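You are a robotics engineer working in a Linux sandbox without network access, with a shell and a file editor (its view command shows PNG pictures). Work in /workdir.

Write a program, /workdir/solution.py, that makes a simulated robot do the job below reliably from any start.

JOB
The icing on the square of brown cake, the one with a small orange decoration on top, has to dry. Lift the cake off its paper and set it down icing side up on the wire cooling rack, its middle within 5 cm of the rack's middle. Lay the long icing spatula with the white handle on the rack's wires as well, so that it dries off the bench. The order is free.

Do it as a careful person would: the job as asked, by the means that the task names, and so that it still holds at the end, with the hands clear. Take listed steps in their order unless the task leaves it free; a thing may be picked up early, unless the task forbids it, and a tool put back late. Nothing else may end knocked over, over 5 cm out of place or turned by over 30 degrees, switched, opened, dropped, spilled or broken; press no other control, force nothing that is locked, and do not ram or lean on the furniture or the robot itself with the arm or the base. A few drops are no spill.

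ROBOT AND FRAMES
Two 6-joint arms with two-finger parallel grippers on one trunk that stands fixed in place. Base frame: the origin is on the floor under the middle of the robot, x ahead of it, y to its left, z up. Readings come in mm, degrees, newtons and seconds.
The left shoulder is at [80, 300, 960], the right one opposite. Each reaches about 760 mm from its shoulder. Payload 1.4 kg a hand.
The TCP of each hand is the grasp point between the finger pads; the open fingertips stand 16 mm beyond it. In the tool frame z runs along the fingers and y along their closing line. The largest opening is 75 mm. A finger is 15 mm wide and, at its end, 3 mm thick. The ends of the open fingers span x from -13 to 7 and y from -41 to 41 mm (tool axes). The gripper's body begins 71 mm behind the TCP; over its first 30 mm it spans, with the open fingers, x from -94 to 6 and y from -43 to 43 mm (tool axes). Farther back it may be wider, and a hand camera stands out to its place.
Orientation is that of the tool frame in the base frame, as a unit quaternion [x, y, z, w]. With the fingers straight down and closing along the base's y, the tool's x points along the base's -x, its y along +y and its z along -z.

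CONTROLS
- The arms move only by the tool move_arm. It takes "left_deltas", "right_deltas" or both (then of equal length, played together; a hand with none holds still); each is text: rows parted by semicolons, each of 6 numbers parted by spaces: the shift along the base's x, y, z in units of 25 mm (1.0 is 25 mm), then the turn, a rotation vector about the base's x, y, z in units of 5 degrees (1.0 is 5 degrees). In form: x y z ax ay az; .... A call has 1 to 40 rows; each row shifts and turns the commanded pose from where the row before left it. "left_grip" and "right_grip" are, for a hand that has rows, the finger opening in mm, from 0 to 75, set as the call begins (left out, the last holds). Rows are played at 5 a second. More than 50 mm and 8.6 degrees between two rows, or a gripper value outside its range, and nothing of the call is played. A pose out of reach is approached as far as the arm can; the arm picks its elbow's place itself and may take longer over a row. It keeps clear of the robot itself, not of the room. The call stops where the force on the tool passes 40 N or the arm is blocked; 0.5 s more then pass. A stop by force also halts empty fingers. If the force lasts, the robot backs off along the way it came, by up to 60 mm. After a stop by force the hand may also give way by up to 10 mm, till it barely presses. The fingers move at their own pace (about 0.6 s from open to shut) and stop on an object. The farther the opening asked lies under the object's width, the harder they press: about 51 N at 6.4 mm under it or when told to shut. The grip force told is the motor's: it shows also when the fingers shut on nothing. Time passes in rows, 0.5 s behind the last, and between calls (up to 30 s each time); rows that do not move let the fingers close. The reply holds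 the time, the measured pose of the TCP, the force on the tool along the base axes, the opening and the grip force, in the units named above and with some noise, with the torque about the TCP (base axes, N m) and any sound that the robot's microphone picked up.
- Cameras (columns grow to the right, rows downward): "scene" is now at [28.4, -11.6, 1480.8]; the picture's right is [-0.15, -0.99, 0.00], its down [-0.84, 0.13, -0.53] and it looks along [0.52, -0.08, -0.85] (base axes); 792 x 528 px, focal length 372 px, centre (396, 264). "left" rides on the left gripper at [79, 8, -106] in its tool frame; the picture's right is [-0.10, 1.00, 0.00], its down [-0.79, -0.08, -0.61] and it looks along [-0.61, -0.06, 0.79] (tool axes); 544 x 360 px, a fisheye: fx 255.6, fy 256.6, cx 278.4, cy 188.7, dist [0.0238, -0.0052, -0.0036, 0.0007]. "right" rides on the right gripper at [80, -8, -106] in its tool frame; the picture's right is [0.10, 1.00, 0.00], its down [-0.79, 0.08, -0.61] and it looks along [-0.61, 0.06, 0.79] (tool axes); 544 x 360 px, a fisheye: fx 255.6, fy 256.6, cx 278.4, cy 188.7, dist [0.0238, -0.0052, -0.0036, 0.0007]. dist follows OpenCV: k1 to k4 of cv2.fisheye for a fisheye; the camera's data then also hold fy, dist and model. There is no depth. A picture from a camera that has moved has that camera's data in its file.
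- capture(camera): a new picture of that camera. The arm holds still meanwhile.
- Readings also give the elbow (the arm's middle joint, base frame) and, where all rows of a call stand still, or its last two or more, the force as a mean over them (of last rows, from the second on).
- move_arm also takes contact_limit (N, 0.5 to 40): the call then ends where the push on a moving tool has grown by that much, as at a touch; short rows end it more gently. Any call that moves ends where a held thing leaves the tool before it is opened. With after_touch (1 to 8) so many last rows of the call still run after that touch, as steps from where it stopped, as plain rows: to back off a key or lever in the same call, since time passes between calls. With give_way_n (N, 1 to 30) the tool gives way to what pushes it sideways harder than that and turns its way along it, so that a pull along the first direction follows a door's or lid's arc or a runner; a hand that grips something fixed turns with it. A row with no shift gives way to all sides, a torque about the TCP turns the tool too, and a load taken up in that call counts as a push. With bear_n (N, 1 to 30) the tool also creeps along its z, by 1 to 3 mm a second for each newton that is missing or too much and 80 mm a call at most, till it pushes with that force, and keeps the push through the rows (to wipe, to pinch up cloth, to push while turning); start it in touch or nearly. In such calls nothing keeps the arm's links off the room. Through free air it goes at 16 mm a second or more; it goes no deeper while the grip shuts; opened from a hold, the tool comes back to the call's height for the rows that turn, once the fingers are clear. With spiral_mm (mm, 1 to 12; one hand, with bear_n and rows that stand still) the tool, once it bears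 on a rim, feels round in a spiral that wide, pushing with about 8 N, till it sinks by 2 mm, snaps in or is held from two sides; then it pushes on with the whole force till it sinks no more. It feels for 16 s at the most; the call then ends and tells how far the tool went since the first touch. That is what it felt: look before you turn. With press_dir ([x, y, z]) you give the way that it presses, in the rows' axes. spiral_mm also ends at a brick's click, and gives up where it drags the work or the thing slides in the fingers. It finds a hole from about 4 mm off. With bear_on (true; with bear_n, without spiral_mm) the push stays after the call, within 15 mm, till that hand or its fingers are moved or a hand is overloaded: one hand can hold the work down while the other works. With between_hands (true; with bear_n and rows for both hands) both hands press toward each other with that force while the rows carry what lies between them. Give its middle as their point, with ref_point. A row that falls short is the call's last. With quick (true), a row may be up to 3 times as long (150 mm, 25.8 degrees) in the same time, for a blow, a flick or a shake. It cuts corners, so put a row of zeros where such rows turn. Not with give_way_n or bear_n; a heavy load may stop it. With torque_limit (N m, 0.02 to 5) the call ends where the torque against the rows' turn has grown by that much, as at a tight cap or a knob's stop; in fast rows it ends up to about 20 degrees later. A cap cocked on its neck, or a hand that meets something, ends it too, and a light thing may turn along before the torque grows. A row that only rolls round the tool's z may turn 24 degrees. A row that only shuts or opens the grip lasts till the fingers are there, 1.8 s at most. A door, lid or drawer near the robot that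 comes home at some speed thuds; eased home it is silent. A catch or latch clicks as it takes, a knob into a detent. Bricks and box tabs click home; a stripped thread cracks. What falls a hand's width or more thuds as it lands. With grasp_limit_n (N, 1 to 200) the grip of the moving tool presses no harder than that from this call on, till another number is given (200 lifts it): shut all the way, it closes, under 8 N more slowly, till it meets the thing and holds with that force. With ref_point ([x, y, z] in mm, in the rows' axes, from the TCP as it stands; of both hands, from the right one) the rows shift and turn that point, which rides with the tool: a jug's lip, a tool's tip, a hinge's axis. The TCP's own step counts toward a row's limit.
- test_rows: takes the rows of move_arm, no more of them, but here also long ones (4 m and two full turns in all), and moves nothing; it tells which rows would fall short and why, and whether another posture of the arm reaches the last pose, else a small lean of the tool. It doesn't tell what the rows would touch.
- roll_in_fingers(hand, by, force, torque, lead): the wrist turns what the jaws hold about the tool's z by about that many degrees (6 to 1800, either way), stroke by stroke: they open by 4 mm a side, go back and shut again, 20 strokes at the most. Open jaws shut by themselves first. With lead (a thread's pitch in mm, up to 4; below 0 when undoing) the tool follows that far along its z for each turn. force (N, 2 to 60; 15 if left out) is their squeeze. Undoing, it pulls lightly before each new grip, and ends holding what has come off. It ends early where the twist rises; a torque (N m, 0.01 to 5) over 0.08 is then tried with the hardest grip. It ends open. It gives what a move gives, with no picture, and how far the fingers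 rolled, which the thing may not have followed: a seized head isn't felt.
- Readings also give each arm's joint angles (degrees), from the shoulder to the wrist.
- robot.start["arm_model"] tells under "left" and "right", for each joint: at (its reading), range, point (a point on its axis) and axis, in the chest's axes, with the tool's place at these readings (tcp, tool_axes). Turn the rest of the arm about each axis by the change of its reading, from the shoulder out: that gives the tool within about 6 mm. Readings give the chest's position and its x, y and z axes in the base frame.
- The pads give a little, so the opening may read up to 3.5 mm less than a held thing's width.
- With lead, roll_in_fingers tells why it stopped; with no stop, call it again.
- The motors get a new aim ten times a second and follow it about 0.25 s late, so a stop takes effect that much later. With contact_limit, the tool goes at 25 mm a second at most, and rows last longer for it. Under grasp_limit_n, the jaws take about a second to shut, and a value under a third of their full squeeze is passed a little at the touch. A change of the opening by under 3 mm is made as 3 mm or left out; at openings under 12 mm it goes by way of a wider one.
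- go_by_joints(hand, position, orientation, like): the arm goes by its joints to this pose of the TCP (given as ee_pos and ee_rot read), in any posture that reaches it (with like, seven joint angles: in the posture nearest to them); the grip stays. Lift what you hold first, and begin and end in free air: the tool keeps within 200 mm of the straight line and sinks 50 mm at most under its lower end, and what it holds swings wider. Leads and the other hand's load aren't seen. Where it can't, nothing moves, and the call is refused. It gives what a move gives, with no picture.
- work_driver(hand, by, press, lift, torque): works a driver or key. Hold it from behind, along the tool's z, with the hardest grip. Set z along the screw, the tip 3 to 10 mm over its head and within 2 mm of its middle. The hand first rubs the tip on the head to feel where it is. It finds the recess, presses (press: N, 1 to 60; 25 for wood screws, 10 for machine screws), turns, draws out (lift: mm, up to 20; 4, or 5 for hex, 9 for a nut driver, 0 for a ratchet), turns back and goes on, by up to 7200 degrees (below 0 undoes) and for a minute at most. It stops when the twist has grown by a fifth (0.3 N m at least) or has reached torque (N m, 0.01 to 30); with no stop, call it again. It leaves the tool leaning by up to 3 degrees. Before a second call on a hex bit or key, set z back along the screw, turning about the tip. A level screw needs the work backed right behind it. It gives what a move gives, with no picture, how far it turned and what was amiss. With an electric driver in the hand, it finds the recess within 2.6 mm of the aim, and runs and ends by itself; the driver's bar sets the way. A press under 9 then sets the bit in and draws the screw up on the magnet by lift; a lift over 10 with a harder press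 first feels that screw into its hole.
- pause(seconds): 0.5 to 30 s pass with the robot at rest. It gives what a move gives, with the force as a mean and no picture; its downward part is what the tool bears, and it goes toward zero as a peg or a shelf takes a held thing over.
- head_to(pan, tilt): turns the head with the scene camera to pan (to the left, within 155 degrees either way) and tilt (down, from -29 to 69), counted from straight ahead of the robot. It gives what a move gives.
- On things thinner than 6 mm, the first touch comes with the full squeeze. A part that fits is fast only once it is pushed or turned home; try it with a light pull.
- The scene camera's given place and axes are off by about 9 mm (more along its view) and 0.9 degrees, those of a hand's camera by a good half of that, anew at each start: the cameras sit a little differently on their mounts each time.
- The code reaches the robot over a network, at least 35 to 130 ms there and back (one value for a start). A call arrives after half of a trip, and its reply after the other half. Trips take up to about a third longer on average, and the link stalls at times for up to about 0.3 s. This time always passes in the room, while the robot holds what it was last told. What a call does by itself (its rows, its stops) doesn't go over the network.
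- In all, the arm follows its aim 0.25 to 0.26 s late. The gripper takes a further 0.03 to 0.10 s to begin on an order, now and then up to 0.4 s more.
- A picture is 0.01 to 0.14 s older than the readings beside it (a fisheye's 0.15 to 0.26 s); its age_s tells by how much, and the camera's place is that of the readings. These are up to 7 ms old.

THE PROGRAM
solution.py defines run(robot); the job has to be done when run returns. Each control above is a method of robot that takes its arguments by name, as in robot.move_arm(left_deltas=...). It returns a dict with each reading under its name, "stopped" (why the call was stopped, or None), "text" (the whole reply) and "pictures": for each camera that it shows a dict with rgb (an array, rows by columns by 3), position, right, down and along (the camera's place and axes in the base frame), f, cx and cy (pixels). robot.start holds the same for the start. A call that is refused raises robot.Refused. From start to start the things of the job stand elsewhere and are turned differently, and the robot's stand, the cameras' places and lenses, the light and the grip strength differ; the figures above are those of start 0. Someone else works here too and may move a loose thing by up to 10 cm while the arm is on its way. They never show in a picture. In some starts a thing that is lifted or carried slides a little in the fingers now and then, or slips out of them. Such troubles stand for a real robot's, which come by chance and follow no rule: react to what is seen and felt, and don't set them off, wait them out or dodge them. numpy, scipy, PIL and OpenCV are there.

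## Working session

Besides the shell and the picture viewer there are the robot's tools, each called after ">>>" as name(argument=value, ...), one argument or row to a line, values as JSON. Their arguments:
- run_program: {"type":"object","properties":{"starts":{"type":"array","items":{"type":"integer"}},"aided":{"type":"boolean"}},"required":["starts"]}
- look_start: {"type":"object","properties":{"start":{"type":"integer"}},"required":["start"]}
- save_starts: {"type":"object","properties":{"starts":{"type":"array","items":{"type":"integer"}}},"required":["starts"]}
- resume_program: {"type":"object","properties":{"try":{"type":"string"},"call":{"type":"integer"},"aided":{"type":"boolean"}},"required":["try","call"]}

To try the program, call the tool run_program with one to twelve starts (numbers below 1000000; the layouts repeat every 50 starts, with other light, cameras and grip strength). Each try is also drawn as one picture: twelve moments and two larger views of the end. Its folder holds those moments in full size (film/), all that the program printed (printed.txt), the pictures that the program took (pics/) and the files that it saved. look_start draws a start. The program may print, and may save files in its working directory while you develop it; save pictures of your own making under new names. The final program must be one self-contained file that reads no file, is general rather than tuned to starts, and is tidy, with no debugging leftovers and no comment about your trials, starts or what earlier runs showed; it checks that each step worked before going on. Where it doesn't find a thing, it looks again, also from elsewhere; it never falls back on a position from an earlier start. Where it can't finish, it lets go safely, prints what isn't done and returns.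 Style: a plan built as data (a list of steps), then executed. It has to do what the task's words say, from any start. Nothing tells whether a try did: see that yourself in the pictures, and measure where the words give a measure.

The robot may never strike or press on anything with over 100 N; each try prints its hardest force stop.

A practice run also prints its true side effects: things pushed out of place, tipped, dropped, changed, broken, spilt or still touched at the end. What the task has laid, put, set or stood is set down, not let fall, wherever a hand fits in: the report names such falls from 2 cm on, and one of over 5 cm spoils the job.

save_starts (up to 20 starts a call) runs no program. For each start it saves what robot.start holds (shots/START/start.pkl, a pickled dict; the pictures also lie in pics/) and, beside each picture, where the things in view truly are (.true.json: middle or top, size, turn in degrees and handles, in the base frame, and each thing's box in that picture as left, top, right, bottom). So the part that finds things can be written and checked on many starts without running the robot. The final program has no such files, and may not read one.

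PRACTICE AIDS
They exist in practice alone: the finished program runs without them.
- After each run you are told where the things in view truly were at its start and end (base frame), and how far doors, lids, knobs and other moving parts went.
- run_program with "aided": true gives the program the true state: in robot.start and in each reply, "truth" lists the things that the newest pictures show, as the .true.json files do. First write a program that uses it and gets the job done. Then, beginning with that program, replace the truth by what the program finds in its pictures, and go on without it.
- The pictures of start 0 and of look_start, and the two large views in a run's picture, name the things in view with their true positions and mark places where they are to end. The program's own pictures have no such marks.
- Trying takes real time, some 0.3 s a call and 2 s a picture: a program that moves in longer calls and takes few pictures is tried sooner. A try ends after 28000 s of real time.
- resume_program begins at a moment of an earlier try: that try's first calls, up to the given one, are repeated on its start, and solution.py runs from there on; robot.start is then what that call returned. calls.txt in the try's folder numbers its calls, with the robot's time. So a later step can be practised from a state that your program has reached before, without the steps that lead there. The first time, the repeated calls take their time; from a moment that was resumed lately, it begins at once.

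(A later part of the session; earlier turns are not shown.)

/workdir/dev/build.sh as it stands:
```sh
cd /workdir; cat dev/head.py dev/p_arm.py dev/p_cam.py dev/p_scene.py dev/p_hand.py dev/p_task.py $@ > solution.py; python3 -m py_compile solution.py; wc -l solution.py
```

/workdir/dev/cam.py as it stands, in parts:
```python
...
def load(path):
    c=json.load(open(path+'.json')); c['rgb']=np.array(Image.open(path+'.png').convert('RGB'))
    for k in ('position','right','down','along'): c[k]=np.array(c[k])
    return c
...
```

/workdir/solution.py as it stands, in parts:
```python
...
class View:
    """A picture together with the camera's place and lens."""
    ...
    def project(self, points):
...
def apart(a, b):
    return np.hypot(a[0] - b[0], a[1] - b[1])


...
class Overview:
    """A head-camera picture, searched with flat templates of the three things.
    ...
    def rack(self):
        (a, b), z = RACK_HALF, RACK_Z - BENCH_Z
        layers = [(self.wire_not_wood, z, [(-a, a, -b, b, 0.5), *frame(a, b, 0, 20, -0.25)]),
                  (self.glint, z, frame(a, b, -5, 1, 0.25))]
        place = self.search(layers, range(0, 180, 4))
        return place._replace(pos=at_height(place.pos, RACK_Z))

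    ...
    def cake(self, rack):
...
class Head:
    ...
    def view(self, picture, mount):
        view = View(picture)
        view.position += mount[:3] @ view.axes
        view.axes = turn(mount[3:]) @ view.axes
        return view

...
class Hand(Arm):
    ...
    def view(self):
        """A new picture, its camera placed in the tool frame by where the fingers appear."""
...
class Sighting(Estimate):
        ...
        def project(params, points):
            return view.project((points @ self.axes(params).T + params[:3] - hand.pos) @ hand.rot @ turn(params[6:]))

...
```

>>> run_program(
  starts=[2012,2013,2014,2015,2016,2017,2018,2019,2020,2021,2022,2023],
)

```text
start 2012: the program ran to its end; ended at 185 s after 78 calls; force stops 0; side effects: none; picture: runs/052_start2012/film.png
truly, at the start (base frame, mm): pumpkin cake middle [773.0, 303.0, 925.0]; cooling rack top [601.0, -95.0, 918.0], turned 119.0 degrees; icing spatula middle [703.0, -386.0, 915.0], turned 3.0 degrees; cooling rack middle [601.0, -95.0, 909.0], turned 119.0 degrees; flour sack middle [455.0, 490.0, 553.0], turned -90.0 degrees; cinnamon roll middle [502.0, 689.0, 929.0]
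truly, at the end (base frame, mm): pumpkin cake middle [607.0, -96.0, 942.0]; cooling rack top [601.0, -95.0, 918.0], turned 119.0 degrees; icing spatula middle [518.0, -138.0, 933.0], turned -61.0 degrees; cinnamon roll middle [502.0, 689.0, 929.0]
done: the cake stands icing side up on the middle of the rack
done: the spatula lies on the rack's wires

start 2013: the program ran to its end; ended at 159 s after 84 calls; force stops 0; side effects: none; picture: runs/052_start2013/film.png
truly, at the start (base frame, mm): pumpkin cake middle [773.0, 253.0, 925.0]; cooling rack top [528.0, -100.0, 918.0], turned -178.0 degrees; icing spatula middle [608.0, -339.0, 915.0], turned 5.0 degrees; cooling rack middle [528.0, -100.0, 909.0], turned -178.0 degrees; flour sack middle [455.0, 440.0, 553.0], turned -90.0 degrees; cinnamon roll middle [502.0, 639.0, 929.0]
truly, at the end (base frame, mm): pumpkin cake middle [516.0, -114.0, 942.0]; cooling rack top [528.0, -100.0, 918.0], turned -178.0 degrees; icing spatula middle [536.0, -203.0, 933.0], turned 3.0 degrees; cinnamon roll middle [502.0, 639.0, 929.0]; cinnamon roll middle [505.0, 783.0, 929.0]
done: the cake stands icing side up on the middle of the rack
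done: the spatula lies on the rack's wires

start 2014: the program ran to its end; ended at 171 s after 86 calls; force stops 0; side effects: none; picture: runs/052_start2014/film.png
truly, at the start (base frame, mm): pumpkin cake middle [773.0, 353.0, 925.0]; cooling rack top [687.0, 109.0, 918.0], turned 11.0 degrees; icing spatula middle [679.0, -295.0, 915.0], turned 17.0 degrees; cooling rack middle [687.0, 109.0, 909.0], turned 11.0 degrees; flour sack middle [455.0, 540.0, 553.0], turned -90.0 degrees
truly, at the end (base frame, mm): pumpkin cake middle [690.0, 104.0, 942.0]; icing spatula middle [692.0, 20.0, 933.0], turned 11.0 degrees; cinnamon roll middle [502.0, 739.0, 929.0]
done: the cake stands icing side up on the middle of the rack
done: the spatula lies on the rack's wires

start 2015: the program ran to its end; ended at 238 s after 117 calls; force stops 0; side effects: none; picture: runs/052_start2015/film.png
truly, at the start (base frame, mm): pumpkin cake middle [773.0, 203.0, 925.0]; cooling rack top [663.0, -167.0, 918.0], turned 165.0 degrees; icing spatula middle [570.0, -402.0, 915.0], turned -3.0 degrees; cinnamon roll middle [502.0, 589.0, 929.0]; flour sack middle [455.0, 390.0, 553.0], turned -90.0 degrees; cooling rack middle [663.0, -167.0, 909.0], turned 165.0 degrees
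truly, at the end (base frame, mm): pumpkin cake middle [671.0, -159.0, 942.0]; cooling rack top [663.0, -167.0, 918.0], turned 165.0 degrees; icing spatula middle [645.0, -249.0, 933.0], turned -14.0 degrees; cinnamon roll middle [502.0, 589.0, 929.0]; cinnamon roll middle [505.0, 733.0, 929.0]
done: the cake stands icing side up on the middle of the rack
done: the spatula lies on the rack's wires

start 2016: the program ran to its end; ended at 197 s after 95 calls; force stops 0; side effects: none; picture: runs/052_start2016/film.png
truly, at the start (base frame, mm): pumpkin cake middle [723.0, 353.0, 925.0]; cooling rack top [578.0, 15.0, 918.0], turned -90.0 degrees; icing spatula middle [606.0, -258.0, 915.0], turned -7.0 degrees; cooling rack middle [578.0, 15.0, 909.0], turned -90.0 degrees
truly, at the end (base frame, mm): pumpkin cake middle [586.0, 13.0, 942.0]; cooling rack top [578.0, 15.0, 918.0], turned -90.0 degrees; icing spatula middle [609.0, -123.0, 933.0], turned -35.0 degrees; cinnamon roll middle [452.0, 739.0, 929.0]
lift: stopped in row 7 (right hand): the held thing left the tool; the commanded pose is now the measured one
done: the cake stands icing side up on the middle of the rack
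done: the spatula lies on the rack's wires

start 2017: the program ran to its end; ended at 162 s after 78 calls; force stops 0; side effects: none; picture: runs/052_start2017/film.png
truly, at the start (base frame, mm): pumpkin cake middle [723.0, 353.0, 925.0]; cooling rack top [605.0, 2.0, 918.0], turned -68.0 degrees; icing spatula middle [586.0, -312.0, 915.0], turned 18.0 degrees; flour sack middle [405.0, 540.0, 553.0], turned -90.0 degrees; cinnamon roll middle [452.0, 739.0, 929.0]; paper square middle [732.0, 371.0, 901.0], its own corners [[684.0, 458.0, 900.0], [640.0, 339.0, 900.0], [787.0, 278.0, 900.0], [790.0, 418.0, 905.0]], 100% lying open
truly, at the end (base frame, mm): pumpkin cake middle [605.0, -6.0, 942.0]; icing spatula middle [659.0, -64.0, 933.0], turned 55.0 degrees; cinnamon roll middle [452.0, 739.0, 929.0]; icing crumb middle [636.0, 551.0, 901.0], turned -10.0 degrees
done: the cake stands icing side up on the middle of the rack
done: the spatula lies on the rack's wires

start 2018: the program ran to its end; ended at 161 s after 90 calls; force stops 0; side effects: none; picture: runs/052_start2018/film.png
truly, at the start (base frame, mm): pumpkin cake middle [773.0, 303.0, 925.0]; cooling rack top [622.0, 0.0, 918.0], turned 150.0 degrees; icing spatula middle [600.0, -303.0, 915.0], turned 2.0 degrees; flour sack middle [455.0, 490.0, 553.0], turned -90.0 degrees; cooling rack middle [622.0, 0.0, 909.0], turned 150.0 degrees; cinnamon roll middle [502.0, 689.0, 929.0]
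truly, at the end (base frame, mm): pumpkin cake middle [625.0, -7.0, 942.0]; icing spatula middle [579.0, -84.0, 933.0], turned -32.0 degrees; cinnamon roll middle [502.0, 689.0, 929.0]
done: the cake stands icing side up on the middle of the rack
done: the spatula lies on the rack's wires

start 2019: the program ran to its end; ended at 161 s after 82 calls; force stops 0; side effects: none; picture: runs/052_start2019/film.png
truly, at the start (base frame, mm): pumpkin cake middle [773.0, 303.0, 925.0]; cooling rack top [627.0, -11.0, 918.0], turned 5.0 degrees; icing spatula middle [619.0, -330.0, 915.0], turned -10.0 degrees; flour sack middle [455.0, 490.0, 553.0], turned -90.0 degrees; cooling rack middle [627.0, -11.0, 909.0], turned 5.0 degrees; cinnamon roll middle [502.0, 689.0, 929.0]
truly, at the end (base frame, mm): pumpkin cake middle [633.0, -13.0, 942.0]; cooling rack top [627.0, -11.0, 918.0], turned 5.0 degrees; icing spatula middle [650.0, -99.0, 933.0], turned 2.0 degrees; cinnamon roll middle [502.0, 689.0, 929.0]
done: the cake stands icing side up on the middle of the rack
done: the spatula lies on the rack's wires

start 2020: the program ran to its end; ended at 188 s after 101 calls; force stops 0; side effects: none; picture: runs/052_start2020/film.png
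truly, at the start (base frame, mm): pumpkin cake middle [773.0, 353.0, 925.0]; cooling rack top [656.0, 60.0, 918.0], turned -161.0 degrees; icing spatula middle [604.0, -271.0, 915.0], turned -43.0 degrees; cooling rack middle [656.0, 60.0, 909.0], turned -161.0 degrees; flour sack middle [455.0, 540.0, 553.0], turned -90.0 degrees
truly, at the end (base frame, mm): pumpkin cake middle [664.0, 63.0, 942.0]; icing spatula middle [704.0, -24.0, 933.0], turned 16.0 degrees; cinnamon roll middle [502.0, 739.0, 929.0]
lift: stopped in row 10 (right hand): the held thing left the tool; the commanded pose is now the measured one
done: the cake stands icing side up on the middle of the rack
done: the spatula lies on the rack's wires

start 2021: the program ran to its end; ended at 172 s after 85 calls; force stops 0; side effects: none; picture: runs/052_start2021/film.png
truly, at the start (base frame, mm): pumpkin cake middle [773.0, 353.0, 925.0]; cooling rack top [617.0, 84.0, 918.0], turned -17.0 degrees; icing spatula middle [695.0, -302.0, 915.0], turned -42.0 degrees; cooling rack middle [617.0, 84.0, 909.0], turned -17.0 degrees; flour sack middle [455.0, 540.0, 553.0], turned -90.0 degrees
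truly, at the end (base frame, mm): pumpkin cake middle [627.0, 84.0, 942.0]; icing spatula middle [612.0, -3.0, 933.0], turned -19.0 degrees; cinnamon roll middle [502.0, 739.0, 929.0]
done: the cake stands icing side up on the middle of the rack
done: the spatula lies on the rack's wires

start 2022: the program ran to its end; ended at 142 s after 72 calls; force stops 0; side effects: none; picture: runs/052_start2022/film.png
truly, at the start (base frame, mm): pumpkin cake middle [773.0, 303.0, 925.0]; cooling rack top [596.0, -16.0, 918.0], turned -93.0 degrees; icing spatula middle [599.0, -329.0, 915.0], turned 3.0 degrees; cooling rack middle [596.0, -16.0, 909.0], turned -93.0 degrees; flour sack middle [455.0, 490.0, 553.0], turned -90.0 degrees; icing crumb middle [686.0, 501.0, 901.0], turned -10.0 degrees; cinnamon roll middle [502.0, 689.0, 929.0]
truly, at the end (base frame, mm): pumpkin cake middle [587.0, -15.0, 942.0]; cooling rack top [596.0, -16.0, 918.0], turned -93.0 degrees; icing spatula middle [660.0, -54.0, 933.0], turned 63.0 degrees; cinnamon roll middle [502.0, 689.0, 929.0]
done: the cake stands icing side up on the middle of the rack
done: the spatula lies on the rack's wires

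start 2023: the program ran to its end; ended at 153 s after 88 calls; force stops 0; side effects: none; picture: runs/052_start2023/film.png
truly, at the start (base frame, mm): pumpkin cake middle [773.0, 303.0, 925.0]; cooling rack top [527.0, 30.0, 918.0], turned 0.0 degrees; icing spatula middle [505.0, -208.0, 915.0], turned 16.0 degrees; cooling rack middle [527.0, 30.0, 909.0], turned 0.0 degrees; flour sack middle [455.0, 490.0, 553.0], turned -90.0 degrees; cinnamon roll middle [502.0, 689.0, 929.0]
truly, at the end (base frame, mm): pumpkin cake middle [528.0, 35.0, 942.0]; icing spatula middle [530.0, -56.0, 933.0], turned -1.0 degrees; cinnamon roll middle [502.0, 689.0, 929.0]
done: the cake stands icing side up on the middle of the rack
done: the spatula lies on the rack's wires
```

>>> run_program(
  starts=[2024,2025,2026,2027,2028,2029,2030,2031,2032,2033,2034,2035],
)

```text
start 2024: the program ran to its end; ended at 157 s after 80 calls; force stops 0; side effects: none; picture: runs/053_start2024/film.png
truly, at the start (base frame, mm): pumpkin cake middle [773.0, 303.0, 925.0]; cooling rack top [562.0, -51.0, 918.0], turned -100.0 degrees; icing spatula middle [657.0, -295.0, 915.0], turned -2.0 degrees; cooling rack middle [562.0, -51.0, 909.0], turned -100.0 degrees; flour sack middle [455.0, 490.0, 553.0], turned -90.0 degrees; icing crumb middle [686.0, 501.0, 901.0], turned -10.0 degrees; cinnamon roll middle [502.0, 689.0, 929.0]
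truly, at the end (base frame, mm): pumpkin cake middle [569.0, -46.0, 942.0]; cooling rack top [562.0, -51.0, 918.0], turned -100.0 degrees; icing spatula middle [648.0, -74.0, 933.0], turned 64.0 degrees; cinnamon roll middle [502.0, 689.0, 929.0]
done: the cake stands icing side up on the middle of the rack
done: the spatula lies on the rack's wires

start 2025: the program ran to its end; ended at 175 s after 84 calls; force stops 0; side effects: none; picture: runs/053_start2025/film.png
truly, at the start (base frame, mm): pumpkin cake middle [773.0, 253.0, 925.0]; cooling rack top [613.0, -83.0, 918.0], turned 133.0 degrees; icing spatula middle [657.0, -370.0, 915.0], turned -2.0 degrees; cooling rack middle [613.0, -83.0, 909.0], turned 133.0 degrees; flour sack middle [455.0, 440.0, 553.0], turned -90.0 degrees; cinnamon roll middle [502.0, 639.0, 929.0]; icing crumb middle [686.0, 451.0, 901.0], turned -10.0 degrees
truly, at the end (base frame, mm): pumpkin cake middle [610.0, -81.0, 942.0]; cooling rack top [613.0, -83.0, 918.0], turned 133.0 degrees; icing spatula middle [547.0, -139.0, 933.0], turned -47.0 degrees; cinnamon roll middle [502.0, 639.0, 929.0]; cinnamon roll middle [505.0, 783.0, 929.0]
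done: the cake stands icing side up on the middle of the rack
done: the spatula lies on the rack's wires

start 2026: the program ran to its end; ended at 131 s after 73 calls; force stops 0; side effects: none; picture: runs/053_start2026/film.png
truly, at the start (base frame, mm): pumpkin cake middle [723.0, 353.0, 925.0]; cooling rack top [542.0, 57.0, 918.0], turned -27.0 degrees; icing spatula middle [456.0, -288.0, 915.0], turned -23.0 degrees; cooling rack middle [542.0, 57.0, 909.0], turned -27.0 degrees; paper square middle [732.0, 371.0, 901.0], its own corners [[684.0, 458.0, 900.0], [640.0, 339.0, 900.0], [787.0, 278.0, 900.0], [790.0, 418.0, 905.0]], 100% lying open
truly, at the end (base frame, mm): pumpkin cake middle [546.0, 57.0, 942.0]; icing spatula middle [503.0, -27.0, 933.0], turned -27.0 degrees; cinnamon roll middle [452.0, 739.0, 929.0]
done: the cake stands icing side up on the middle of the rack
done: the spatula lies on the rack's wires

start 2027: the program ran to its end; ended at 158 s after 76 calls; force stops 0; side effects: none; picture: runs/053_start2027/film.png
truly, at the start (base frame, mm): pumpkin cake middle [773.0, 303.0, 925.0]; cooling rack top [619.0, -11.0, 918.0], turned 94.0 degrees; icing spatula middle [408.0, -333.0, 915.0], turned -100.0 degrees; flour sack middle [455.0, 490.0, 553.0], turned -90.0 degrees; cooling rack middle [619.0, -11.0, 909.0], turned 94.0 degrees; icing crumb middle [686.0, 501.0, 901.0], turned -10.0 degrees; cinnamon roll middle [502.0, 689.0, 929.0]
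truly, at the end (base frame, mm): pumpkin cake middle [618.0, -19.0, 942.0]; cooling rack top [619.0, -11.0, 918.0], turned 94.0 degrees; icing spatula middle [527.0, -28.0, 933.0], turned -92.0 degrees; cinnamon roll middle [502.0, 689.0, 929.0]
done: the cake stands icing side up on the middle of the rack
done: the spatula lies on the rack's wires

start 2028: the program ran to its end; ended at 146 s after 83 calls; force stops 0; side effects: none; picture: runs/053_start2028/film.png
truly, at the start (base frame, mm): pumpkin cake middle [773.0, 303.0, 925.0]; cooling rack top [610.0, -16.0, 918.0], turned 132.0 degrees; icing spatula middle [592.0, -348.0, 915.0], turned -14.0 degrees; flour sack middle [455.0, 490.0, 553.0], turned -90.0 degrees; cooling rack middle [610.0, -16.0, 909.0], turned 132.0 degrees; cinnamon roll middle [502.0, 689.0, 929.0]
truly, at the end (base frame, mm): pumpkin cake middle [610.0, -14.0, 942.0]; cooling rack top [610.0, -16.0, 918.0], turned 132.0 degrees; icing spatula middle [543.0, -102.0, 933.0], turned -41.0 degrees; cinnamon roll middle [502.0, 689.0, 929.0]
done: the cake stands icing side up on the middle of the rack
done: the spatula lies on the rack's wires

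start 2029: the program ran to its end; ended at 151 s after 70 calls; force stops 0; side effects: none; picture: runs/053_start2029/film.png
truly, at the start (base frame, mm): pumpkin cake middle [723.0, 353.0, 925.0]; cooling rack top [650.0, 34.0, 918.0], turned -86.0 degrees; icing spatula middle [610.0, -274.0, 915.0], turned 25.0 degrees; paper square middle [732.0, 371.0, 901.0], its own corners [[684.0, 458.0, 900.0], [640.0, 339.0, 900.0], [787.0, 278.0, 900.0], [790.0, 418.0, 905.0]], 100% lying open
truly, at the end (base frame, mm): pumpkin cake middle [666.0, 33.0, 942.0]; cooling rack top [650.0, 34.0, 918.0], turned -86.0 degrees; icing spatula middle [702.0, -59.0, 933.0], turned 34.0 degrees; cinnamon roll middle [452.0, 739.0, 929.0]; icing crumb middle [636.0, 551.0, 901.0], turned -10.0 degrees
done: the cake stands icing side up on the middle of the rack
done: the spatula lies on the rack's wires

start 2030: the program ran to its end; ended at 137 s after 67 calls; force stops 0; side effects: none; picture: runs/053_start2030/film.png
truly, at the start (base frame, mm): pumpkin cake middle [723.0, 353.0, 925.0]; cooling rack top [561.0, 11.0, 918.0], turned -85.0 degrees; icing spatula middle [530.0, -268.0, 915.0], turned -11.0 degrees; cooling rack middle [561.0, 11.0, 909.0], turned -85.0 degrees
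truly, at the end (base frame, mm): pumpkin cake middle [559.0, 11.0, 942.0]; cooling rack top [561.0, 11.0, 918.0], turned -85.0 degrees; icing spatula middle [594.0, -112.0, 933.0], turned -31.0 degrees; cinnamon roll middle [452.0, 739.0, 929.0]
done: the cake stands icing side up on the middle of the rack
done: the spatula lies on the rack's wires

start 2031: the program ran to its end; ended at 210 s after 103 calls; force stops 0; side effects: none; picture: runs/053_start2031/film.png
truly, at the start (base frame, mm): pumpkin cake middle [773.0, 403.0, 925.0]; cooling rack top [667.0, 81.0, 918.0], turned -114.0 degrees; icing spatula middle [583.0, -228.0, 915.0], turned -8.0 degrees; cooling rack middle [667.0, 81.0, 909.0], turned -114.0 degrees
truly, at the end (base frame, mm): pumpkin cake middle [676.0, 87.0, 942.0]; icing spatula middle [687.0, 2.0, 933.0], turned 12.0 degrees; cinnamon roll middle [502.0, 789.0, 929.0]
lift: stopped in row 6 (right hand): the held thing left the tool; the commanded pose is now the measured one
done: the cake stands icing side up on the middle of the rack
done: the spatula lies on the rack's wires

start 2032: the program ran to its end; ended at 126 s after 71 calls; force stops 0; side effects: none; picture: runs/053_start2032/film.png
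truly, at the start (base frame, mm): pumpkin cake middle [723.0, 353.0, 925.0]; cooling rack top [502.0, 96.0, 918.0], turned 16.0 degrees; icing spatula middle [559.0, -263.0, 915.0], turned -26.0 degrees; cooling rack middle [502.0, 96.0, 909.0], turned 16.0 degrees; paper square middle [732.0, 371.0, 901.0], its own corners [[684.0, 458.0, 900.0], [640.0, 339.0, 900.0], [787.0, 278.0, 900.0], [790.0, 418.0, 905.0]], 100% lying open
truly, at the end (base frame, mm): pumpkin cake middle [516.0, 105.0, 942.0]; icing spatula middle [541.0, 23.0, 933.0], turned 10.0 degrees; cinnamon roll middle [452.0, 739.0, 929.0]
done: the cake stands icing side up on the middle of the rack
done: the spatula lies on the rack's wires

start 2033: the program ran to its end; ended at 206 s after 109 calls; force stops 0; side effects: none; picture: runs/053_start2033/film.png
truly, at the start (base frame, mm): pumpkin cake middle [773.0, 303.0, 925.0]; cooling rack top [572.0, -88.0, 918.0], turned -2.0 degrees; icing spatula middle [632.0, -378.0, 915.0], turned -15.0 degrees; cooling rack middle [572.0, -88.0, 909.0], turned -2.0 degrees; flour sack middle [455.0, 490.0, 553.0], turned -90.0 degrees; cinnamon roll middle [502.0, 689.0, 929.0]
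truly, at the end (base frame, mm): pumpkin cake middle [580.0, -99.0, 942.0]; cooling rack top [572.0, -88.0, 918.0], turned -2.0 degrees; icing spatula middle [592.0, -189.0, 933.0], turned -2.0 degrees; cinnamon roll middle [502.0, 689.0, 929.0]
carry: stopped in row 7 (right hand): the held thing left the tool; the commanded pose is now the measured one
done: the cake stands icing side up on the middle of the rack
done: the spatula lies on the rack's wires

start 2034: the program ran to its end; ended at 281 s after 140 calls; force stops 0; side effects: none; picture: runs/053_start2034/film.png
truly, at the start (base frame, mm): pumpkin cake middle [773.0, 303.0, 925.0]; cooling rack top [666.0, -102.0, 918.0], turned -171.0 degrees; icing spatula middle [665.0, -316.0, 915.0], turned 3.0 degrees; flour sack middle [455.0, 490.0, 553.0], turned -90.0 degrees; cooling rack middle [666.0, -102.0, 909.0], turned -171.0 degrees; cinnamon roll middle [502.0, 689.0, 929.0]
truly, at the end (base frame, mm): pumpkin cake middle [671.0, -95.0, 943.0]; cooling rack top [666.0, -102.0, 918.0], turned -171.0 degrees; icing spatula middle [687.0, -187.0, 933.0], turned 4.0 degrees; cinnamon roll middle [502.0, 689.0, 929.0]
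lift: stopped in row 8 (right hand): the held thing left the tool; the commanded pose is now the measured one
lift: stopped in row 11 (right hand): the held thing left the tool; the commanded pose is now the measured one
lift: stopped in row 11 (right hand): the held thing left the tool; the commanded pose is now the measured one
done: the cake stands icing side up on the middle of the rack
done: the spatula lies on the rack's wires

start 2035: the program ran to its end; ended at 185 s after 104 calls; force stops 0; side effects: none; picture: runs/053_start2035/film.png
truly, at the start (base frame, mm): pumpkin cake middle [773.0, 353.0, 925.0]; cooling rack top [628.0, 47.0, 918.0], turned -173.0 degrees; icing spatula middle [693.0, -219.0, 915.0], turned -3.0 degrees; cooling rack middle [628.0, 47.0, 909.0], turned -173.0 degrees; flour sack middle [455.0, 540.0, 553.0], turned -90.0 degrees
truly, at the end (base frame, mm): pumpkin cake middle [633.0, 53.0, 942.0]; cooling rack top [628.0, 47.0, 918.0], turned -173.0 degrees; icing spatula middle [643.0, -42.0, 933.0], turned 2.0 degrees; cinnamon roll middle [502.0, 739.0, 929.0]
carry: stopped in row 9 (right hand): the held thing left the tool; the commanded pose is now the measured one
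done: the cake stands icing side up on the middle of the rack
done: the spatula lies on the rack's wires
```

View /workdir/runs/051_start2009/film.png

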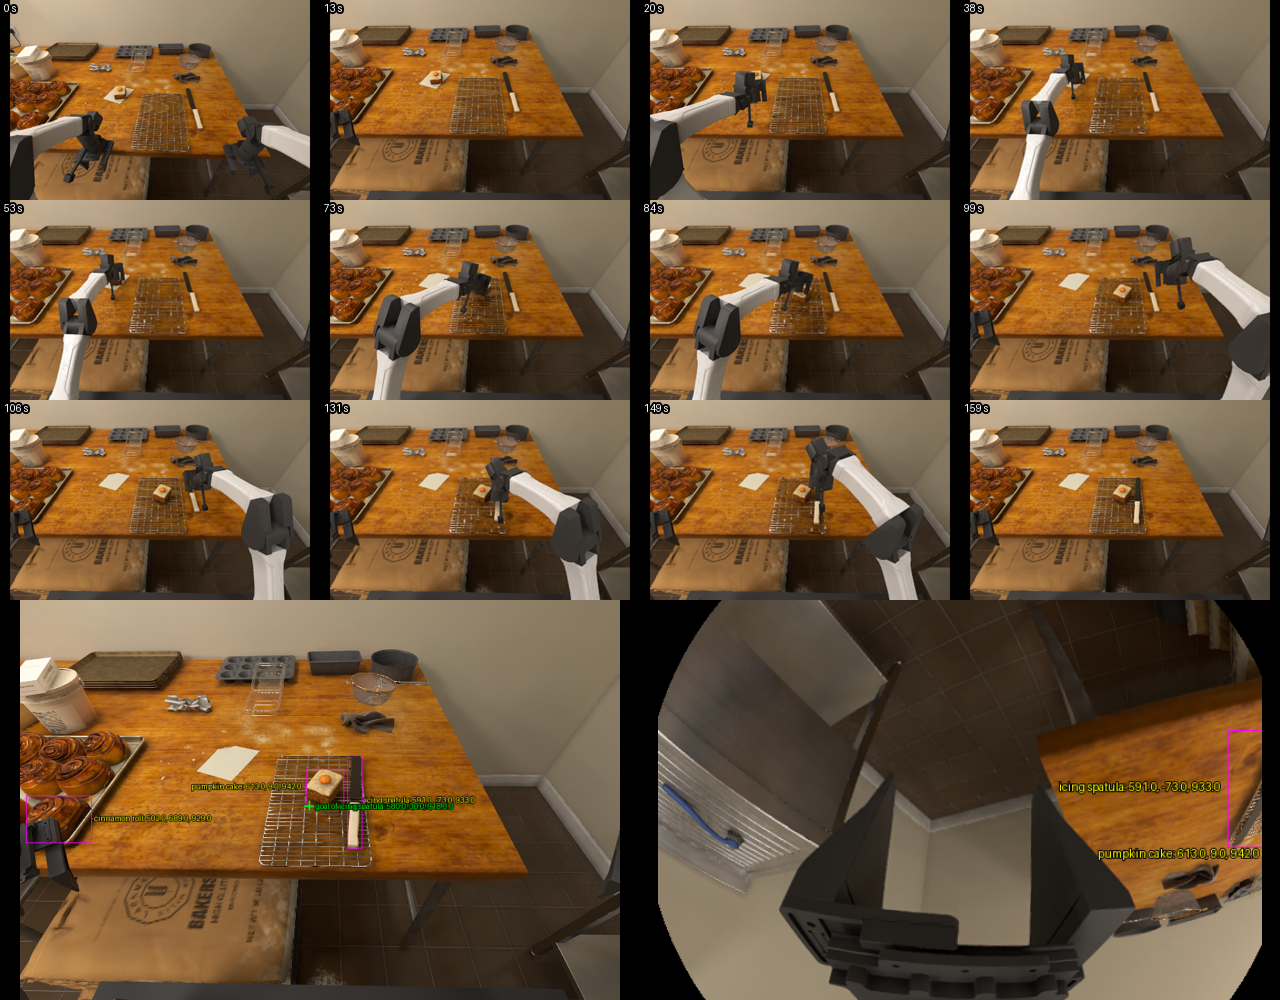

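View /workdir/runs/053_start2034/film.png

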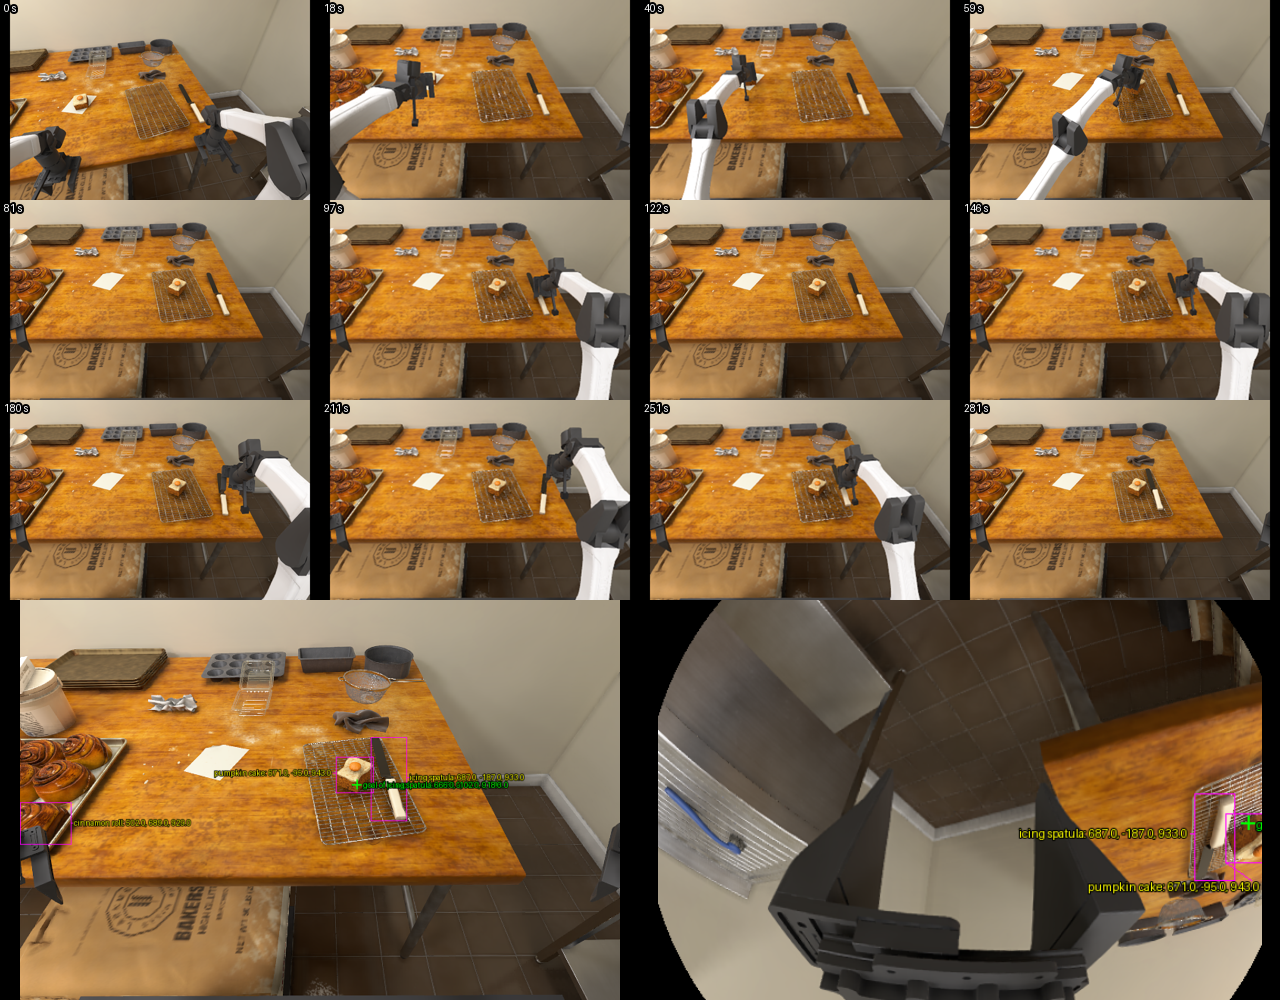

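```bash
cd /workdir; cat dev/x_dbg.py; cat dev/d.sh; cut -c1-150 runs/051_start2009/calls.txt | head -70; ls runs/051_start2009/pics | head -60
```

```text
# ---- development logging
np.set_printoptions(precision=1, suppress=True, linewidth=200)
_f = open('dbg.txt', 'w')
def _log(*a): print(*a, file=_f, flush=True)
def _pl(p): return p and f"{p.pos} {p.yaw:.0f} s{p.score:.2f}"
_T = {}
def _wrap(cls, name, after):
    f = getattr(cls, name)
    def g(self, *a, **k):
        r = f(self, *a, **k); after(self, r, *a); return r
    g.__name__ = name; setattr(cls, name, g)
_wrap(Overview, 'rack', lambda s, r, *a: _log('   rack', _pl(r)))
_wrap(Overview, 'cake', lambda s, r, *a: _log('   cake', _pl(r)))
_wrap(Overview, 'spatula', lambda s, r, *a: _log('   spat', _pl(r)))
_wrap(Head, 'learn', lambda s, r, *a: _log('   learn', a[0], a[1], s.mount))
_wrap(Sighting, 'look', lambda s, r, *a: _log('   look', _N[0], f'{s.share:.2f}', s.mean, f'v{SPATULA_LIES.index(s.variant)} {s.score:.2f}' if s.variant in SPATULA_LIES else '', 'rel', (s.hand.pos - s.mean[:3]) @ s.axes(s.mean), _T.get('cake' if s.edges is cake_edges else 'tula', '')))
_wrap(Arm, 'move', lambda s, r, *a: _log('      mv', _N[0], s.side[0], a[0], 'err', s.pos - a[0], turn_between(a[1], s.rot), 'el', s.posture[3], 'w', s.width, f'{s.lag[0]:.2f}'))
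_wrap(Arm, 'grip', lambda s, r, *a: _log('   grip', a, s.width))
_wrap(Transfer, 'choose', lambda s, r, *a: _log('   way', s.hand.side, s.grip, [_pl(p) for p in s.route]))
_perform = perform
def perform(robot, action):
    _log(action.__name__.upper(), 'call', _N[0], {k: v for k, v in _T.items()} or '')
    _T.clear()
    ok = _perform(robot, action)
    if not ok: _log('FAILED')
    return ok
_N = [0]
class _R:
    def __init__(s, r): s.r = r
    def __getattr__(s, n):
        f = getattr(s.r, n)
        if n in ('start', 'Refused'): return f
        def g(**k):
            _N[0] += 1
            r = f(**k)
            for t in r.get('truth') or []:
                if 'centre' in t and t['name'] in ('pumpkin cake', 'icing spatula', 'cooling rack'): _T[t['name'][-4:]] = t['centre']
            if r.get('stopped'): _log('   STOP', r['stopped'])
            for l in r['text'].split('\n'):
                if 'sound' in l.lower() or 'heard' in l.lower(): _log('   SOUND', l)
            return r
        return g
_run = run
def run(robot):
    try: _run(_R(robot))
    except Exception as e:
        import traceback; _log(traceback.format_exc()); print('CRASH', repr(e))
# usage: d.sh run from to [grep -v pattern]
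sed 's/  */ /g; s/\[ /[/g; s/\. / /g; s/\.\]/]/g; s/ \]/]/g; s/\.0,/,/g; s/\.0\]/]/g' /workdir/runs/$1/dbg.txt | sed -n "/$2/,/$3/p" | grep -v -E "${4:-NOTHING}" | cut -c1-140
1 2.2 s move_arm
2 5.0 s move_arm
3 5.9 s go_by_joints
4 8.1 s move_arm
5 10.9 s move_arm
6 11.7 s go_by_joints
7 12.9 s head_to
8 13.0 s capture
9 17.6 s move_arm
10 19.3 s move_arm
11 19.4 s capture
12 19.9 s capture
13 22.1 s move_arm
14 22.2 s capture
15 24.1 s move_arm
16 24.2 s capture
17 24.5 s capture
18 27.9 s move_arm
19 28.0 s capture
20 30.9 s move_arm
21 31.0 s capture
22 38.0 s move_arm
23 38.0 s capture
24 40.2 s move_arm
25 41.4 s move_arm
26 42.2 s move_arm
27 48.0 s move_arm
28 49.4 s move_arm
29 50.3 s move_arm
30 50.4 s capture
31 53.3 s move_arm
32 53.4 s capture
33 56.1 s move_arm
34 56.9 s move_arm
35 60.8 s move_arm
36 63.0 s move_arm
37 71.6 s move_arm
38 72.4 s move_arm
39 72.5 s capture
40 75.2 s move_arm
41 76.6 s move_arm
42 78.2 s move_arm
43 79.2 s move_arm
44 80.7 s move_arm
45 81.5 s move_arm
46 84.3 s move_arm
47 85.9 s move_arm
48 90.9 s move_arm
49 91.8 s go_by_joints
50 91.9 s capture
51 99.3 s move_arm
52 100.6 s move_arm
53 101.8 s move_arm
54 101.9 s capture
55 102.6 s capture
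56 104.7 s move_arm
57 104.8 s capture
58 106.1 s move_arm
59 106.2 s capture
60 106.5 s capture
61 112.0 s move_arm
62 112.1 s capture
63 114.9 s move_arm
64 117.1 s move_arm
65 117.9 s move_arm
66 123.3 s move_arm
67 129.4 s move_arm
68 130.8 s move_arm
69 133.2 s move_arm
70 134.2 s move_arm
000_left.json
000_left.png
000_right.json
000_right.png
000_scene.json
000_scene.png
010_scene.json
010_scene.png
014_left.json
014_left.png
015_scene.json
015_scene.png
017_left.json
017_left.png
019_left.json
019_left.png
020_scene.json
020_scene.png
022_left.json
022_left.png
025_left.json
025_left.png
028_left.json
028_left.png
036_left.json
036_left.png
039_left.json
039_left.png
048_scene.json
048_scene.png
062_scene.json
062_scene.png
067_right.json
067_right.png
068_scene.json
068_scene.png
070_right.json
070_right.png
072_right.json
072_right.png
073_scene.json
073_scene.png
075_right.json
075_right.png
099_scene.json
099_scene.png
```

```bash
cd /workdir && sh dev/build.sh dev/x_dbg.py
```

```text
1270 solution.py
```

>>> run_program(
  starts=[2009,2034],
  aided=true,
)

```text
start 2009: the program ran to its end; ended at 162 s after 79 calls; force stops 0; side effects: none; picture: runs/054_start2009/film.png
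truly, at the start (base frame, mm): pumpkin cake middle [773.0, 303.0, 925.0]; cooling rack top [580.0, 30.0, 918.0], turned 0.0 degrees; icing spatula middle [675.0, -153.0, 915.0], turned 6.0 degrees; cooling rack middle [580.0, 30.0, 909.0], turned 0.0 degrees; flour sack middle [455.0, 490.0, 553.0], turned -90.0 degrees; cinnamon roll middle [502.0, 689.0, 929.0]
truly, at the end (base frame, mm): pumpkin cake middle [600.0, 9.0, 942.0]; cooling rack top [580.0, 30.0, 918.0], turned 0.0 degrees; icing spatula middle [590.0, -72.0, 933.0], turned -4.0 degrees; cinnamon roll middle [502.0, 689.0, 929.0]
done: the cake stands icing side up on the middle of the rack
done: the spatula lies on the rack's wires

start 2034: the program ran to its end; ended at 141 s after 67 calls; force stops 0; side effects: none; picture: runs/054_start2034/film.png
truly, at the start (base frame, mm): pumpkin cake middle [773.0, 303.0, 925.0]; cooling rack top [666.0, -102.0, 918.0], turned -171.0 degrees; icing spatula middle [665.0, -316.0, 915.0], turned 3.0 degrees; flour sack middle [455.0, 490.0, 553.0], turned -90.0 degrees; cooling rack middle [666.0, -102.0, 909.0], turned -171.0 degrees; cinnamon roll middle [502.0, 689.0, 929.0]
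truly, at the end (base frame, mm): pumpkin cake middle [669.0, -94.0, 943.0]; cooling rack top [666.0, -102.0, 918.0], turned -171.0 degrees; icing spatula middle [687.0, -185.0, 933.0], turned 3.0 degrees; cinnamon roll middle [502.0, 689.0, 929.0]
done: the cake stands icing side up on the middle of the rack
done: the spatula lies on the rack's wires
```

```bash
cd /workdir && cp dev/final_candidate.py solution.py; sh dev/d.sh 054_start2009 '^SURVEY' '^NOTHING' | head -120
```

```text
SURVEY call 0 
 mv 1 l [306.7 298.5 1050] err [24.1 0.9 -1.8] [-0 -5.4 0.1] el 81.7 w 74.9 0.17
 mv 4 r [304.8 -302.5 1050] err [23.3 -0.3 -5.2] [-0 -5.7 -0.1] el 83.2 w 74.9 0.17
 rack [591.5 8 918] -1 s0.50
 cake [803.5 285.5 900] 10 s0.90
 spat [694 -180 900] 4 s0.98
CHOOSE_HAND call 8 {'cake': [773, 303, 925], 'tula': [675, -153, 915], 'rack': [580, 30, 909]}
 way left Grip(at=array([0 , 0 , 34.3]), yaw=0, pitch=60, back=18, roll=0.0) ['[591.5 8 918] -29 s1.00']
MEASURE call 8 
 mv 10 l [537.6 238.6 989.3] err [-1.8 0.1 -2.6] [-0 0.4 -0.2] el 111.3 w 74.9 0.12
 look 11 1.00 [774.6 304.5 899.2 -0.1 -0 10.6 0.4 2.2 2.2] rel [-246.8 -20.7 87.7] [773, 303, 925]
 cake [604.5 -144 900] 83 s0.58
 mv 13 l [612.4 274.1 993.4] err [-2.5 0.9 -0.8] [0.1 0 -0.3] el 95.7 w 74.9 0.07
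 look 14 1.00 [773.2 303 902.1 -0 -0.1 10.4 0.4 2 2.9] rel [-165.6 2 90.7] [773, 303, 925]
 mv 15 l [674.8 284.9 971.2] err [-0 -0.8 -0] [0.2 0 -0.2] el 77.4 w 74.9 0.10
 look 16 0.99 [772 302.5 903 -0.1 -0.2 10 0.2 2.5 3.2] rel [-98.7 -1.4 68.5] [773, 303, 925]
 rack [591.5 8 918] -1 s0.59
 cake [603.5 -142.5 900] 84 s0.58
 spat [692.5 -180 900] 4 s0.97
CHOOSE_WAY call 17 {'cake': [773, 303, 925], 'tula': [675, -153, 915], 'rack': [580, 30, 909]}
 way left Grip(at=array([0., 0., 25]), yaw=0, pitch=56, back=10, roll=0.0) ['[591.5 8 918] -29 s1.00']
DRAW_NEAR call 17 
 mv 18 l [711.8 292 928.9] err [1.9 0.4 1.6] [-0 -0.3 -0.1] el 61.5 w 74.9 0.07
 look 19 0.97 [771.7 302.1 903.9 -0.1 -0.2 9.9 0.2 2.4 3.2] rel [-58.8 0.4 26.7] [773, 303, 925]
 mv 20 l [726.3 294.2 928.9] err [0.2 -1.1 2.4] [-0.1 -0.5 -0.1] el 54.4 w 74.9 0.11
 look 21 0.96 [771.7 302.2 904.2 -0.1 -0.2 10 0.2 2.5 3.2] rel [-46 -1.2 27.3] [773, 303, 925]
 mv 22 l [752.9 298.9 929.2] err [0.9 -1.5 2.4] [-0.3 -0.9 -0.1] el 33.3 w 74.9 0.14
 look 23 0.78 [770.4 302 905 -0.1 -0.2 10 0.2 2.6 3.2] rel [-17.1 -1.7 26.6] [773, 303, 925]
 grip (57,) 63.7
 mv 26 l [738 294.6 936.6] err [1 0.6 -5.9] [0.1 0.4 -0.2] el 44.8 w 59.0 0.18
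 grip (75,) 74.9
 look 29 0.73 [756.8 298.5 905.9 -0 -0 10.4 0.2 2.7 3.2] rel [-19.2 -0.1 24] [759, 302, 925]
 mv 30 l [747 296.7 931] err [0.9 0.9 2.3] [0.1 -0.4 -0] el 37.5 w 74.9 0.15
 look 31 0.78 [757 300 905 -0 -0 10.7 0.1 3 3.1] rel [-9.4 -0.7 28.3] [759, 302, 925]
TAKE call 31 {'cake': [759, 302, 925], 'tula': [675, -153, 915], 'rack': [580, 30, 909]}
 grip (40,) 60.1
LIFT call 33 {'cake': [759, 302, 925], 'tula': [675, -153, 915], 'rack': [580, 30, 909]}
 mv 34 l [737.3 296.3 980.4] err [0.1 -0.7 2] [-0.1 -0.1 -0.2] el 30.6 w 55.8 0.15
CARRY call 34 {'cake': [750, 301, 972], 'tula': [675, -153, 915], 'rack': [580, 30, 909]}
 mv 36 l [582.7 12.8 980.4] err [-0.4 0.5 -5.3] [0.4 0.7 0.2] el 79.6 w 55.8 0.13
CHECK_RACK call 36 {'cake': [596, 12, 964], 'tula': [675, -153, 915], 'rack': [580, 30, 909]}
 rack [591.5 6.5 918] -1 s0.38
SET_DOWN call 37 {'cake': [596, 12, 964], 'tula': [675, -153, 915], 'rack': [580, 30, 909]}
 mv 38 l [582.7 12.8 948] err [1.3 -1 4.8] [-0.2 -0.6 0.4] el 84.3 w 55.8 0.13
 mv 39 l [582.7 12.8 944] err [3.5 -1.1 7.7] [-0.5 -1 0.2] el 84.6 w 55.8 0.13
 mv 40 l [582.7 12.8 940] err [4.1 -1.8 10.6] [-1 -1.8 0.1] el 85.5 w 55.8 0.13
 mv 41 l [582.7 12.8 936] err [4.3 -1.8 14.1] [-1 -1.9 -0] el 85.6 w 55.8 0.13
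LET_GO call 41 {'cake': [600, 9, 943], 'tula': [675, -153, 915], 'rack': [580, 30, 909]}
 grip (np.float64(75.0),) 74.9
 mv 45 l [586.9 10.1 996.3] err [1 0.3 -2.7] [0.1 0.2 -0] el 78.3 w 74.9 0.13
SURVEY call 45 {'cake': [600, 9, 942], 'tula': [675, -153, 915], 'rack': [580, 30, 909]}
 mv 46 l [587.9 10.4 1050] err [1.8 -0.6 -0.2] [-0.2 -0.3 0] el 66.0 w 74.9 0.13
 rack [591.5 8 918] -1 s0.49
 cake [612.4 -10.1 918] 152 s1.00
 spat [694 -180 900] 4 s0.98
CHOOSE_HAND call 49 {'cake': [600, 9, 942], 'tula': [675, -153, 915], 'rack': [580, 30, 909]}
 way right Grip(at=array([-54 , 0 , 22.5]), yaw=0, pitch=44, back=0, roll=0) ['[604.2 -126.2 918] -1 s1.00', '[604.7 -96.2 918] -1 s1.00']
MEASURE call 49 
 mv 51 r [555.3 -189.7 1032.5] err [-0.2 -1.5 -3.6] [0.1 0.5 -0.1] el 73.2 w 74.9 0.34
 look 52 0.93 [672.7 -159.5 889.7 0 -0 3.6 1.2 -1.4 -0.7] v0 0.92 rel [-119.3 -24.3 139.3] [675, -153, 915]
 spat [694 -180 900] 4 s0.98
 mv 54 r [608.8 -163.5 982.2] err [-3.2 -0 -3.6] [-0.1 0.6 0.2] el 61.1 w 74.9 0.33
 mv 55 r [610 -163.4 983.6] err [0.3 -2.5 -0.1] [0.1 -0.1 -0.2] el 59.5 w 74.9 0.22
 look 56 0.91 [674.5 -159.8 889.9 0 -0.1 3.1 1.3 -1.2 -0.5] v0 1.64 rel [-64.3 -2.5 93.7] [675, -153, 915]
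 mv 57 r [620.5 -162.8 957.3] err [0.3 1.3 0.2] [0.1 0.1 0.1] el 60.5 w 74.9 0.19
 look 58 0.93 [675.4 -157.5 889.4 0.1 -0.1 3.2 1.3 -0.6 -0.4] v0 2.20 rel [-54.6 -0.9 68.1] [675, -153, 915]
 learn [694 -180 900] [675.4 -157.5 900] [-4 2.6 1.9 0.5 0.8 -0.1]
 rack [582 24 918] 0 s0.61
 cake [603.6 2.5 918] 152 s0.98
 spat [678 -160 900] 5 s0.76
CHOOSE_WAY call 59 {'cake': [600, 9, 942], 'tula': [675, -153, 915], 'rack': [580, 30, 909]}
 way right Grip(at=array([-54 , 0 , 22.5]), yaw=0, pitch=35, back=0, roll=0) ['[582.9 -110.8 918] 354 s1.00', '[586 -81 918] 354 s1.00']
LEAVE_RIM call 59 
REACH_ROUND call 59 
 mv 60 r [621.4 -160.5 936.9] err [0.7 -0.3 1.2] [-0 -0.3 -0] el 42.1 w 74.9 0.19
 look 61 1.00 [676.3 -158.1 891.2 0.1 -0.1 3.1 1.6 -0.2 -0.9] v0 2.94 rel [-54.2 0.4 47] [675, -153, 915]
 mv 62 r [622.4 -161.1 913.6] err [-0.5 -0.1 -1.2] [-0.2 0.4 0.1] el 49.3 w 55.1 0.19
TAKE call 62 {'cake': [600, 9, 942], 'tula': [675, -153, 915], 'rack': [580, 30, 909]}
 grip (0,) 27.4
LIFT call 64 {'cake': [600, 9, 942], 'tula': [675, -154, 915], 'rack': [580, 30, 909]}
 mv 65 r [622.4 -161.1 961.6] err [1 1.3 1.3] [0.1 -0.2 -0.1] el 30.6 w 27.4 0.19
CARRY call 65 {'cake': [600, 9, 942], 'tula': [676, -154, 965], 'rack': [580, 30, 909]}
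 mv 66 r [529.2 -105.2 961.7] err [2.4 1 -2.7] [0.4 0.4 0.6] el 69.0 w 27.4 0.29
 mv 67 r [532.3 -75.4 961.7] err [-0.6 1 -0.5] [0.4 -0.1 0.5] el 62.6 w 27.4 0.30
SET_DOWN call 67 {'cake': [600, 9, 942], 'tula': [585, -75, 963], 'rack': [580, 30, 909]}
 mv 68 r [532.3 -75.4 931.7] err [0.2 2.6 -0.7] [0.4 -0.2 0.3] el 69.2 w 27.4 0.30
 mv 69 r [532.3 -75.4 927.7] err [1.6 0.1 3] [0.4 -0.2 0] el 69.3 w 27.4 0.23
 mv 70 r [532.3 -75.4 923.7] err [2.8 3.2 7.2] [0.6 -1 0.4] el 69.9 w 27.4 0.18
 mv 71 r [532.3 -75.4 919.7] err [5.7 1.7 10.6] [0.9 -1.7 0.2] el 70.7 w 27.4 0.12
LET_GO call 71 {'cake': [600, 9, 942], 'tula': [590, -72, 934], 'rack': [580, 30, 909]}
 grip (np.float64(45.0),) 45.4
 mv 75 r [537.9 -72.4 976.1] err [1.5 -0.3 -3.1] [0 -0.1 -0.1] el 60.7 w 45.4 0.12
SURVEY call 75 {'cake': [600, 9, 942], 'tula': [590, -72, 933], 'rack': [580, 30, 909]}
 mv 76 r [529.5 -71.3 1050] err [0.7 0.4 -0.7] [0 0.1 -0.1] el 30.4 w 45.4 0.13
 rack [582 24 918] 0 s0.54
 cake [600.6 4 918] 152 s1.01
 spat [592 -77.5 918] -4 s0.99
 spat [595 -77.5 918] -4 s0.94
 spat [588.1 -88.2 918] -10 s0.82
 spat [589 -68.2 918] 1 s0.83
```

```bash
cd /workdir && cat > dev/t50.py <<'EOF'
import sys, json, glob, numpy as np, cv2
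sys.path.insert(0, '/workdir')
import solution as S
from PIL import Image
def pic(f):
    d = json.load(open(f[:-4] + '.json')); d['rgb'] = np.array(Image.open(f).convert('RGB')); return d
tiles = []
for d in sorted(glob.glob('runs/05[0-3]_*')):
    fs = sorted(glob.glob(d + '/pics/*_scene.png'))
    lefts = sorted(glob.glob(d + '/pics/*_left.png'))[1]
    g = [f for f in fs if f > lefts][0]
    o0, o1 = S.Overview(S.View(pic(fs[1]))), S.Overview(S.View(pic(g)))
    r = o0.rack(); a, b = o0.cake(r), o1.cake(r)
    ok = b.score > 0.8 or S.apart(a.pos, b.pos) < 5
    print(d[-4:], f'{a.score:.2f} {b.score:.2f} {S.apart(a.pos, b.pos):.0f}', '' if ok else 'MISS', end=' | ')
    if not ok:
        u, v = o1.view.project(a.pos).astype(int)
        tiles.append(cv2.resize(pic(g)['rgb'][v-70:v+90, u-100:u+100], None, fx=2, fy=2))
while len(tiles) % 3: tiles.append(tiles[0] * 0)
Image.fromarray(np.vstack([np.hstack(tiles[i:i+3]) for i in range(0, min(len(tiles), 9), 3)])).save('dev/v.png')
EOF
python3 dev/t50.py
```

```text
2038 0.84 0.81 0  | 2039 0.93 0.81 0  | 2040 0.85 0.75 2  | 2041 0.97 0.82 2  | 2042 0.88 0.87 0  | 2043 0.84 0.54 52 MISS | 2044 0.96 0.96 0  | 2045 0.95 0.94 2  | 2046 0.89 0.90 0  | 2047 0.94 0.79 2  | 2048 0.94 0.88 0  | 2049 1.00 1.00 0  | 2000 0.84 0.84 0  | 2001 0.92 0.83 1  | 2002 0.95 0.75 2  | 2003 0.95 0.88 0  | 2004 0.91 0.90 1  | 2005 0.92 0.92 0  | 2006 0.95 0.95 0  | 2007 0.96 0.96 0  | 2008 0.92 0.91 0  | 2009 0.91 0.51 470 MISS | 2010 0.88 0.88 2  | 2011 0.92 0.84 2  | 2012 0.97 0.95 0  | 2013 0.86 0.82 0  | 2014 0.94 0.94 0  | 2015 0.87 0.68 352 MISS | 2016 0.92 0.88 0  | 2017 0.96 0.94 2  | 2018 0.87 0.78 3  | 2019 0.96 0.91 2  | 2020 0.96 0.93 0  | 2021 0.96 0.92 0  | 2022 0.90 0.84 2  | 2023 0.95 0.89 1  | 2024 0.95 0.94 0  | 2025 0.84 0.84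 2  | 2026 0.92 0.85 1  | 2027 0.96 0.96 0  | 2028 0.95 0.96 0  | 2029 0.97 0.97 0  | 2030 0.91 0.91 2  | 2031 1.00 0.98 0  | 2032 0.98 0.95 0  | 2033 0.94 0.72 0  | 2034 0.95 0.87 2  | 2035 0.95 0.93 1  | 
```

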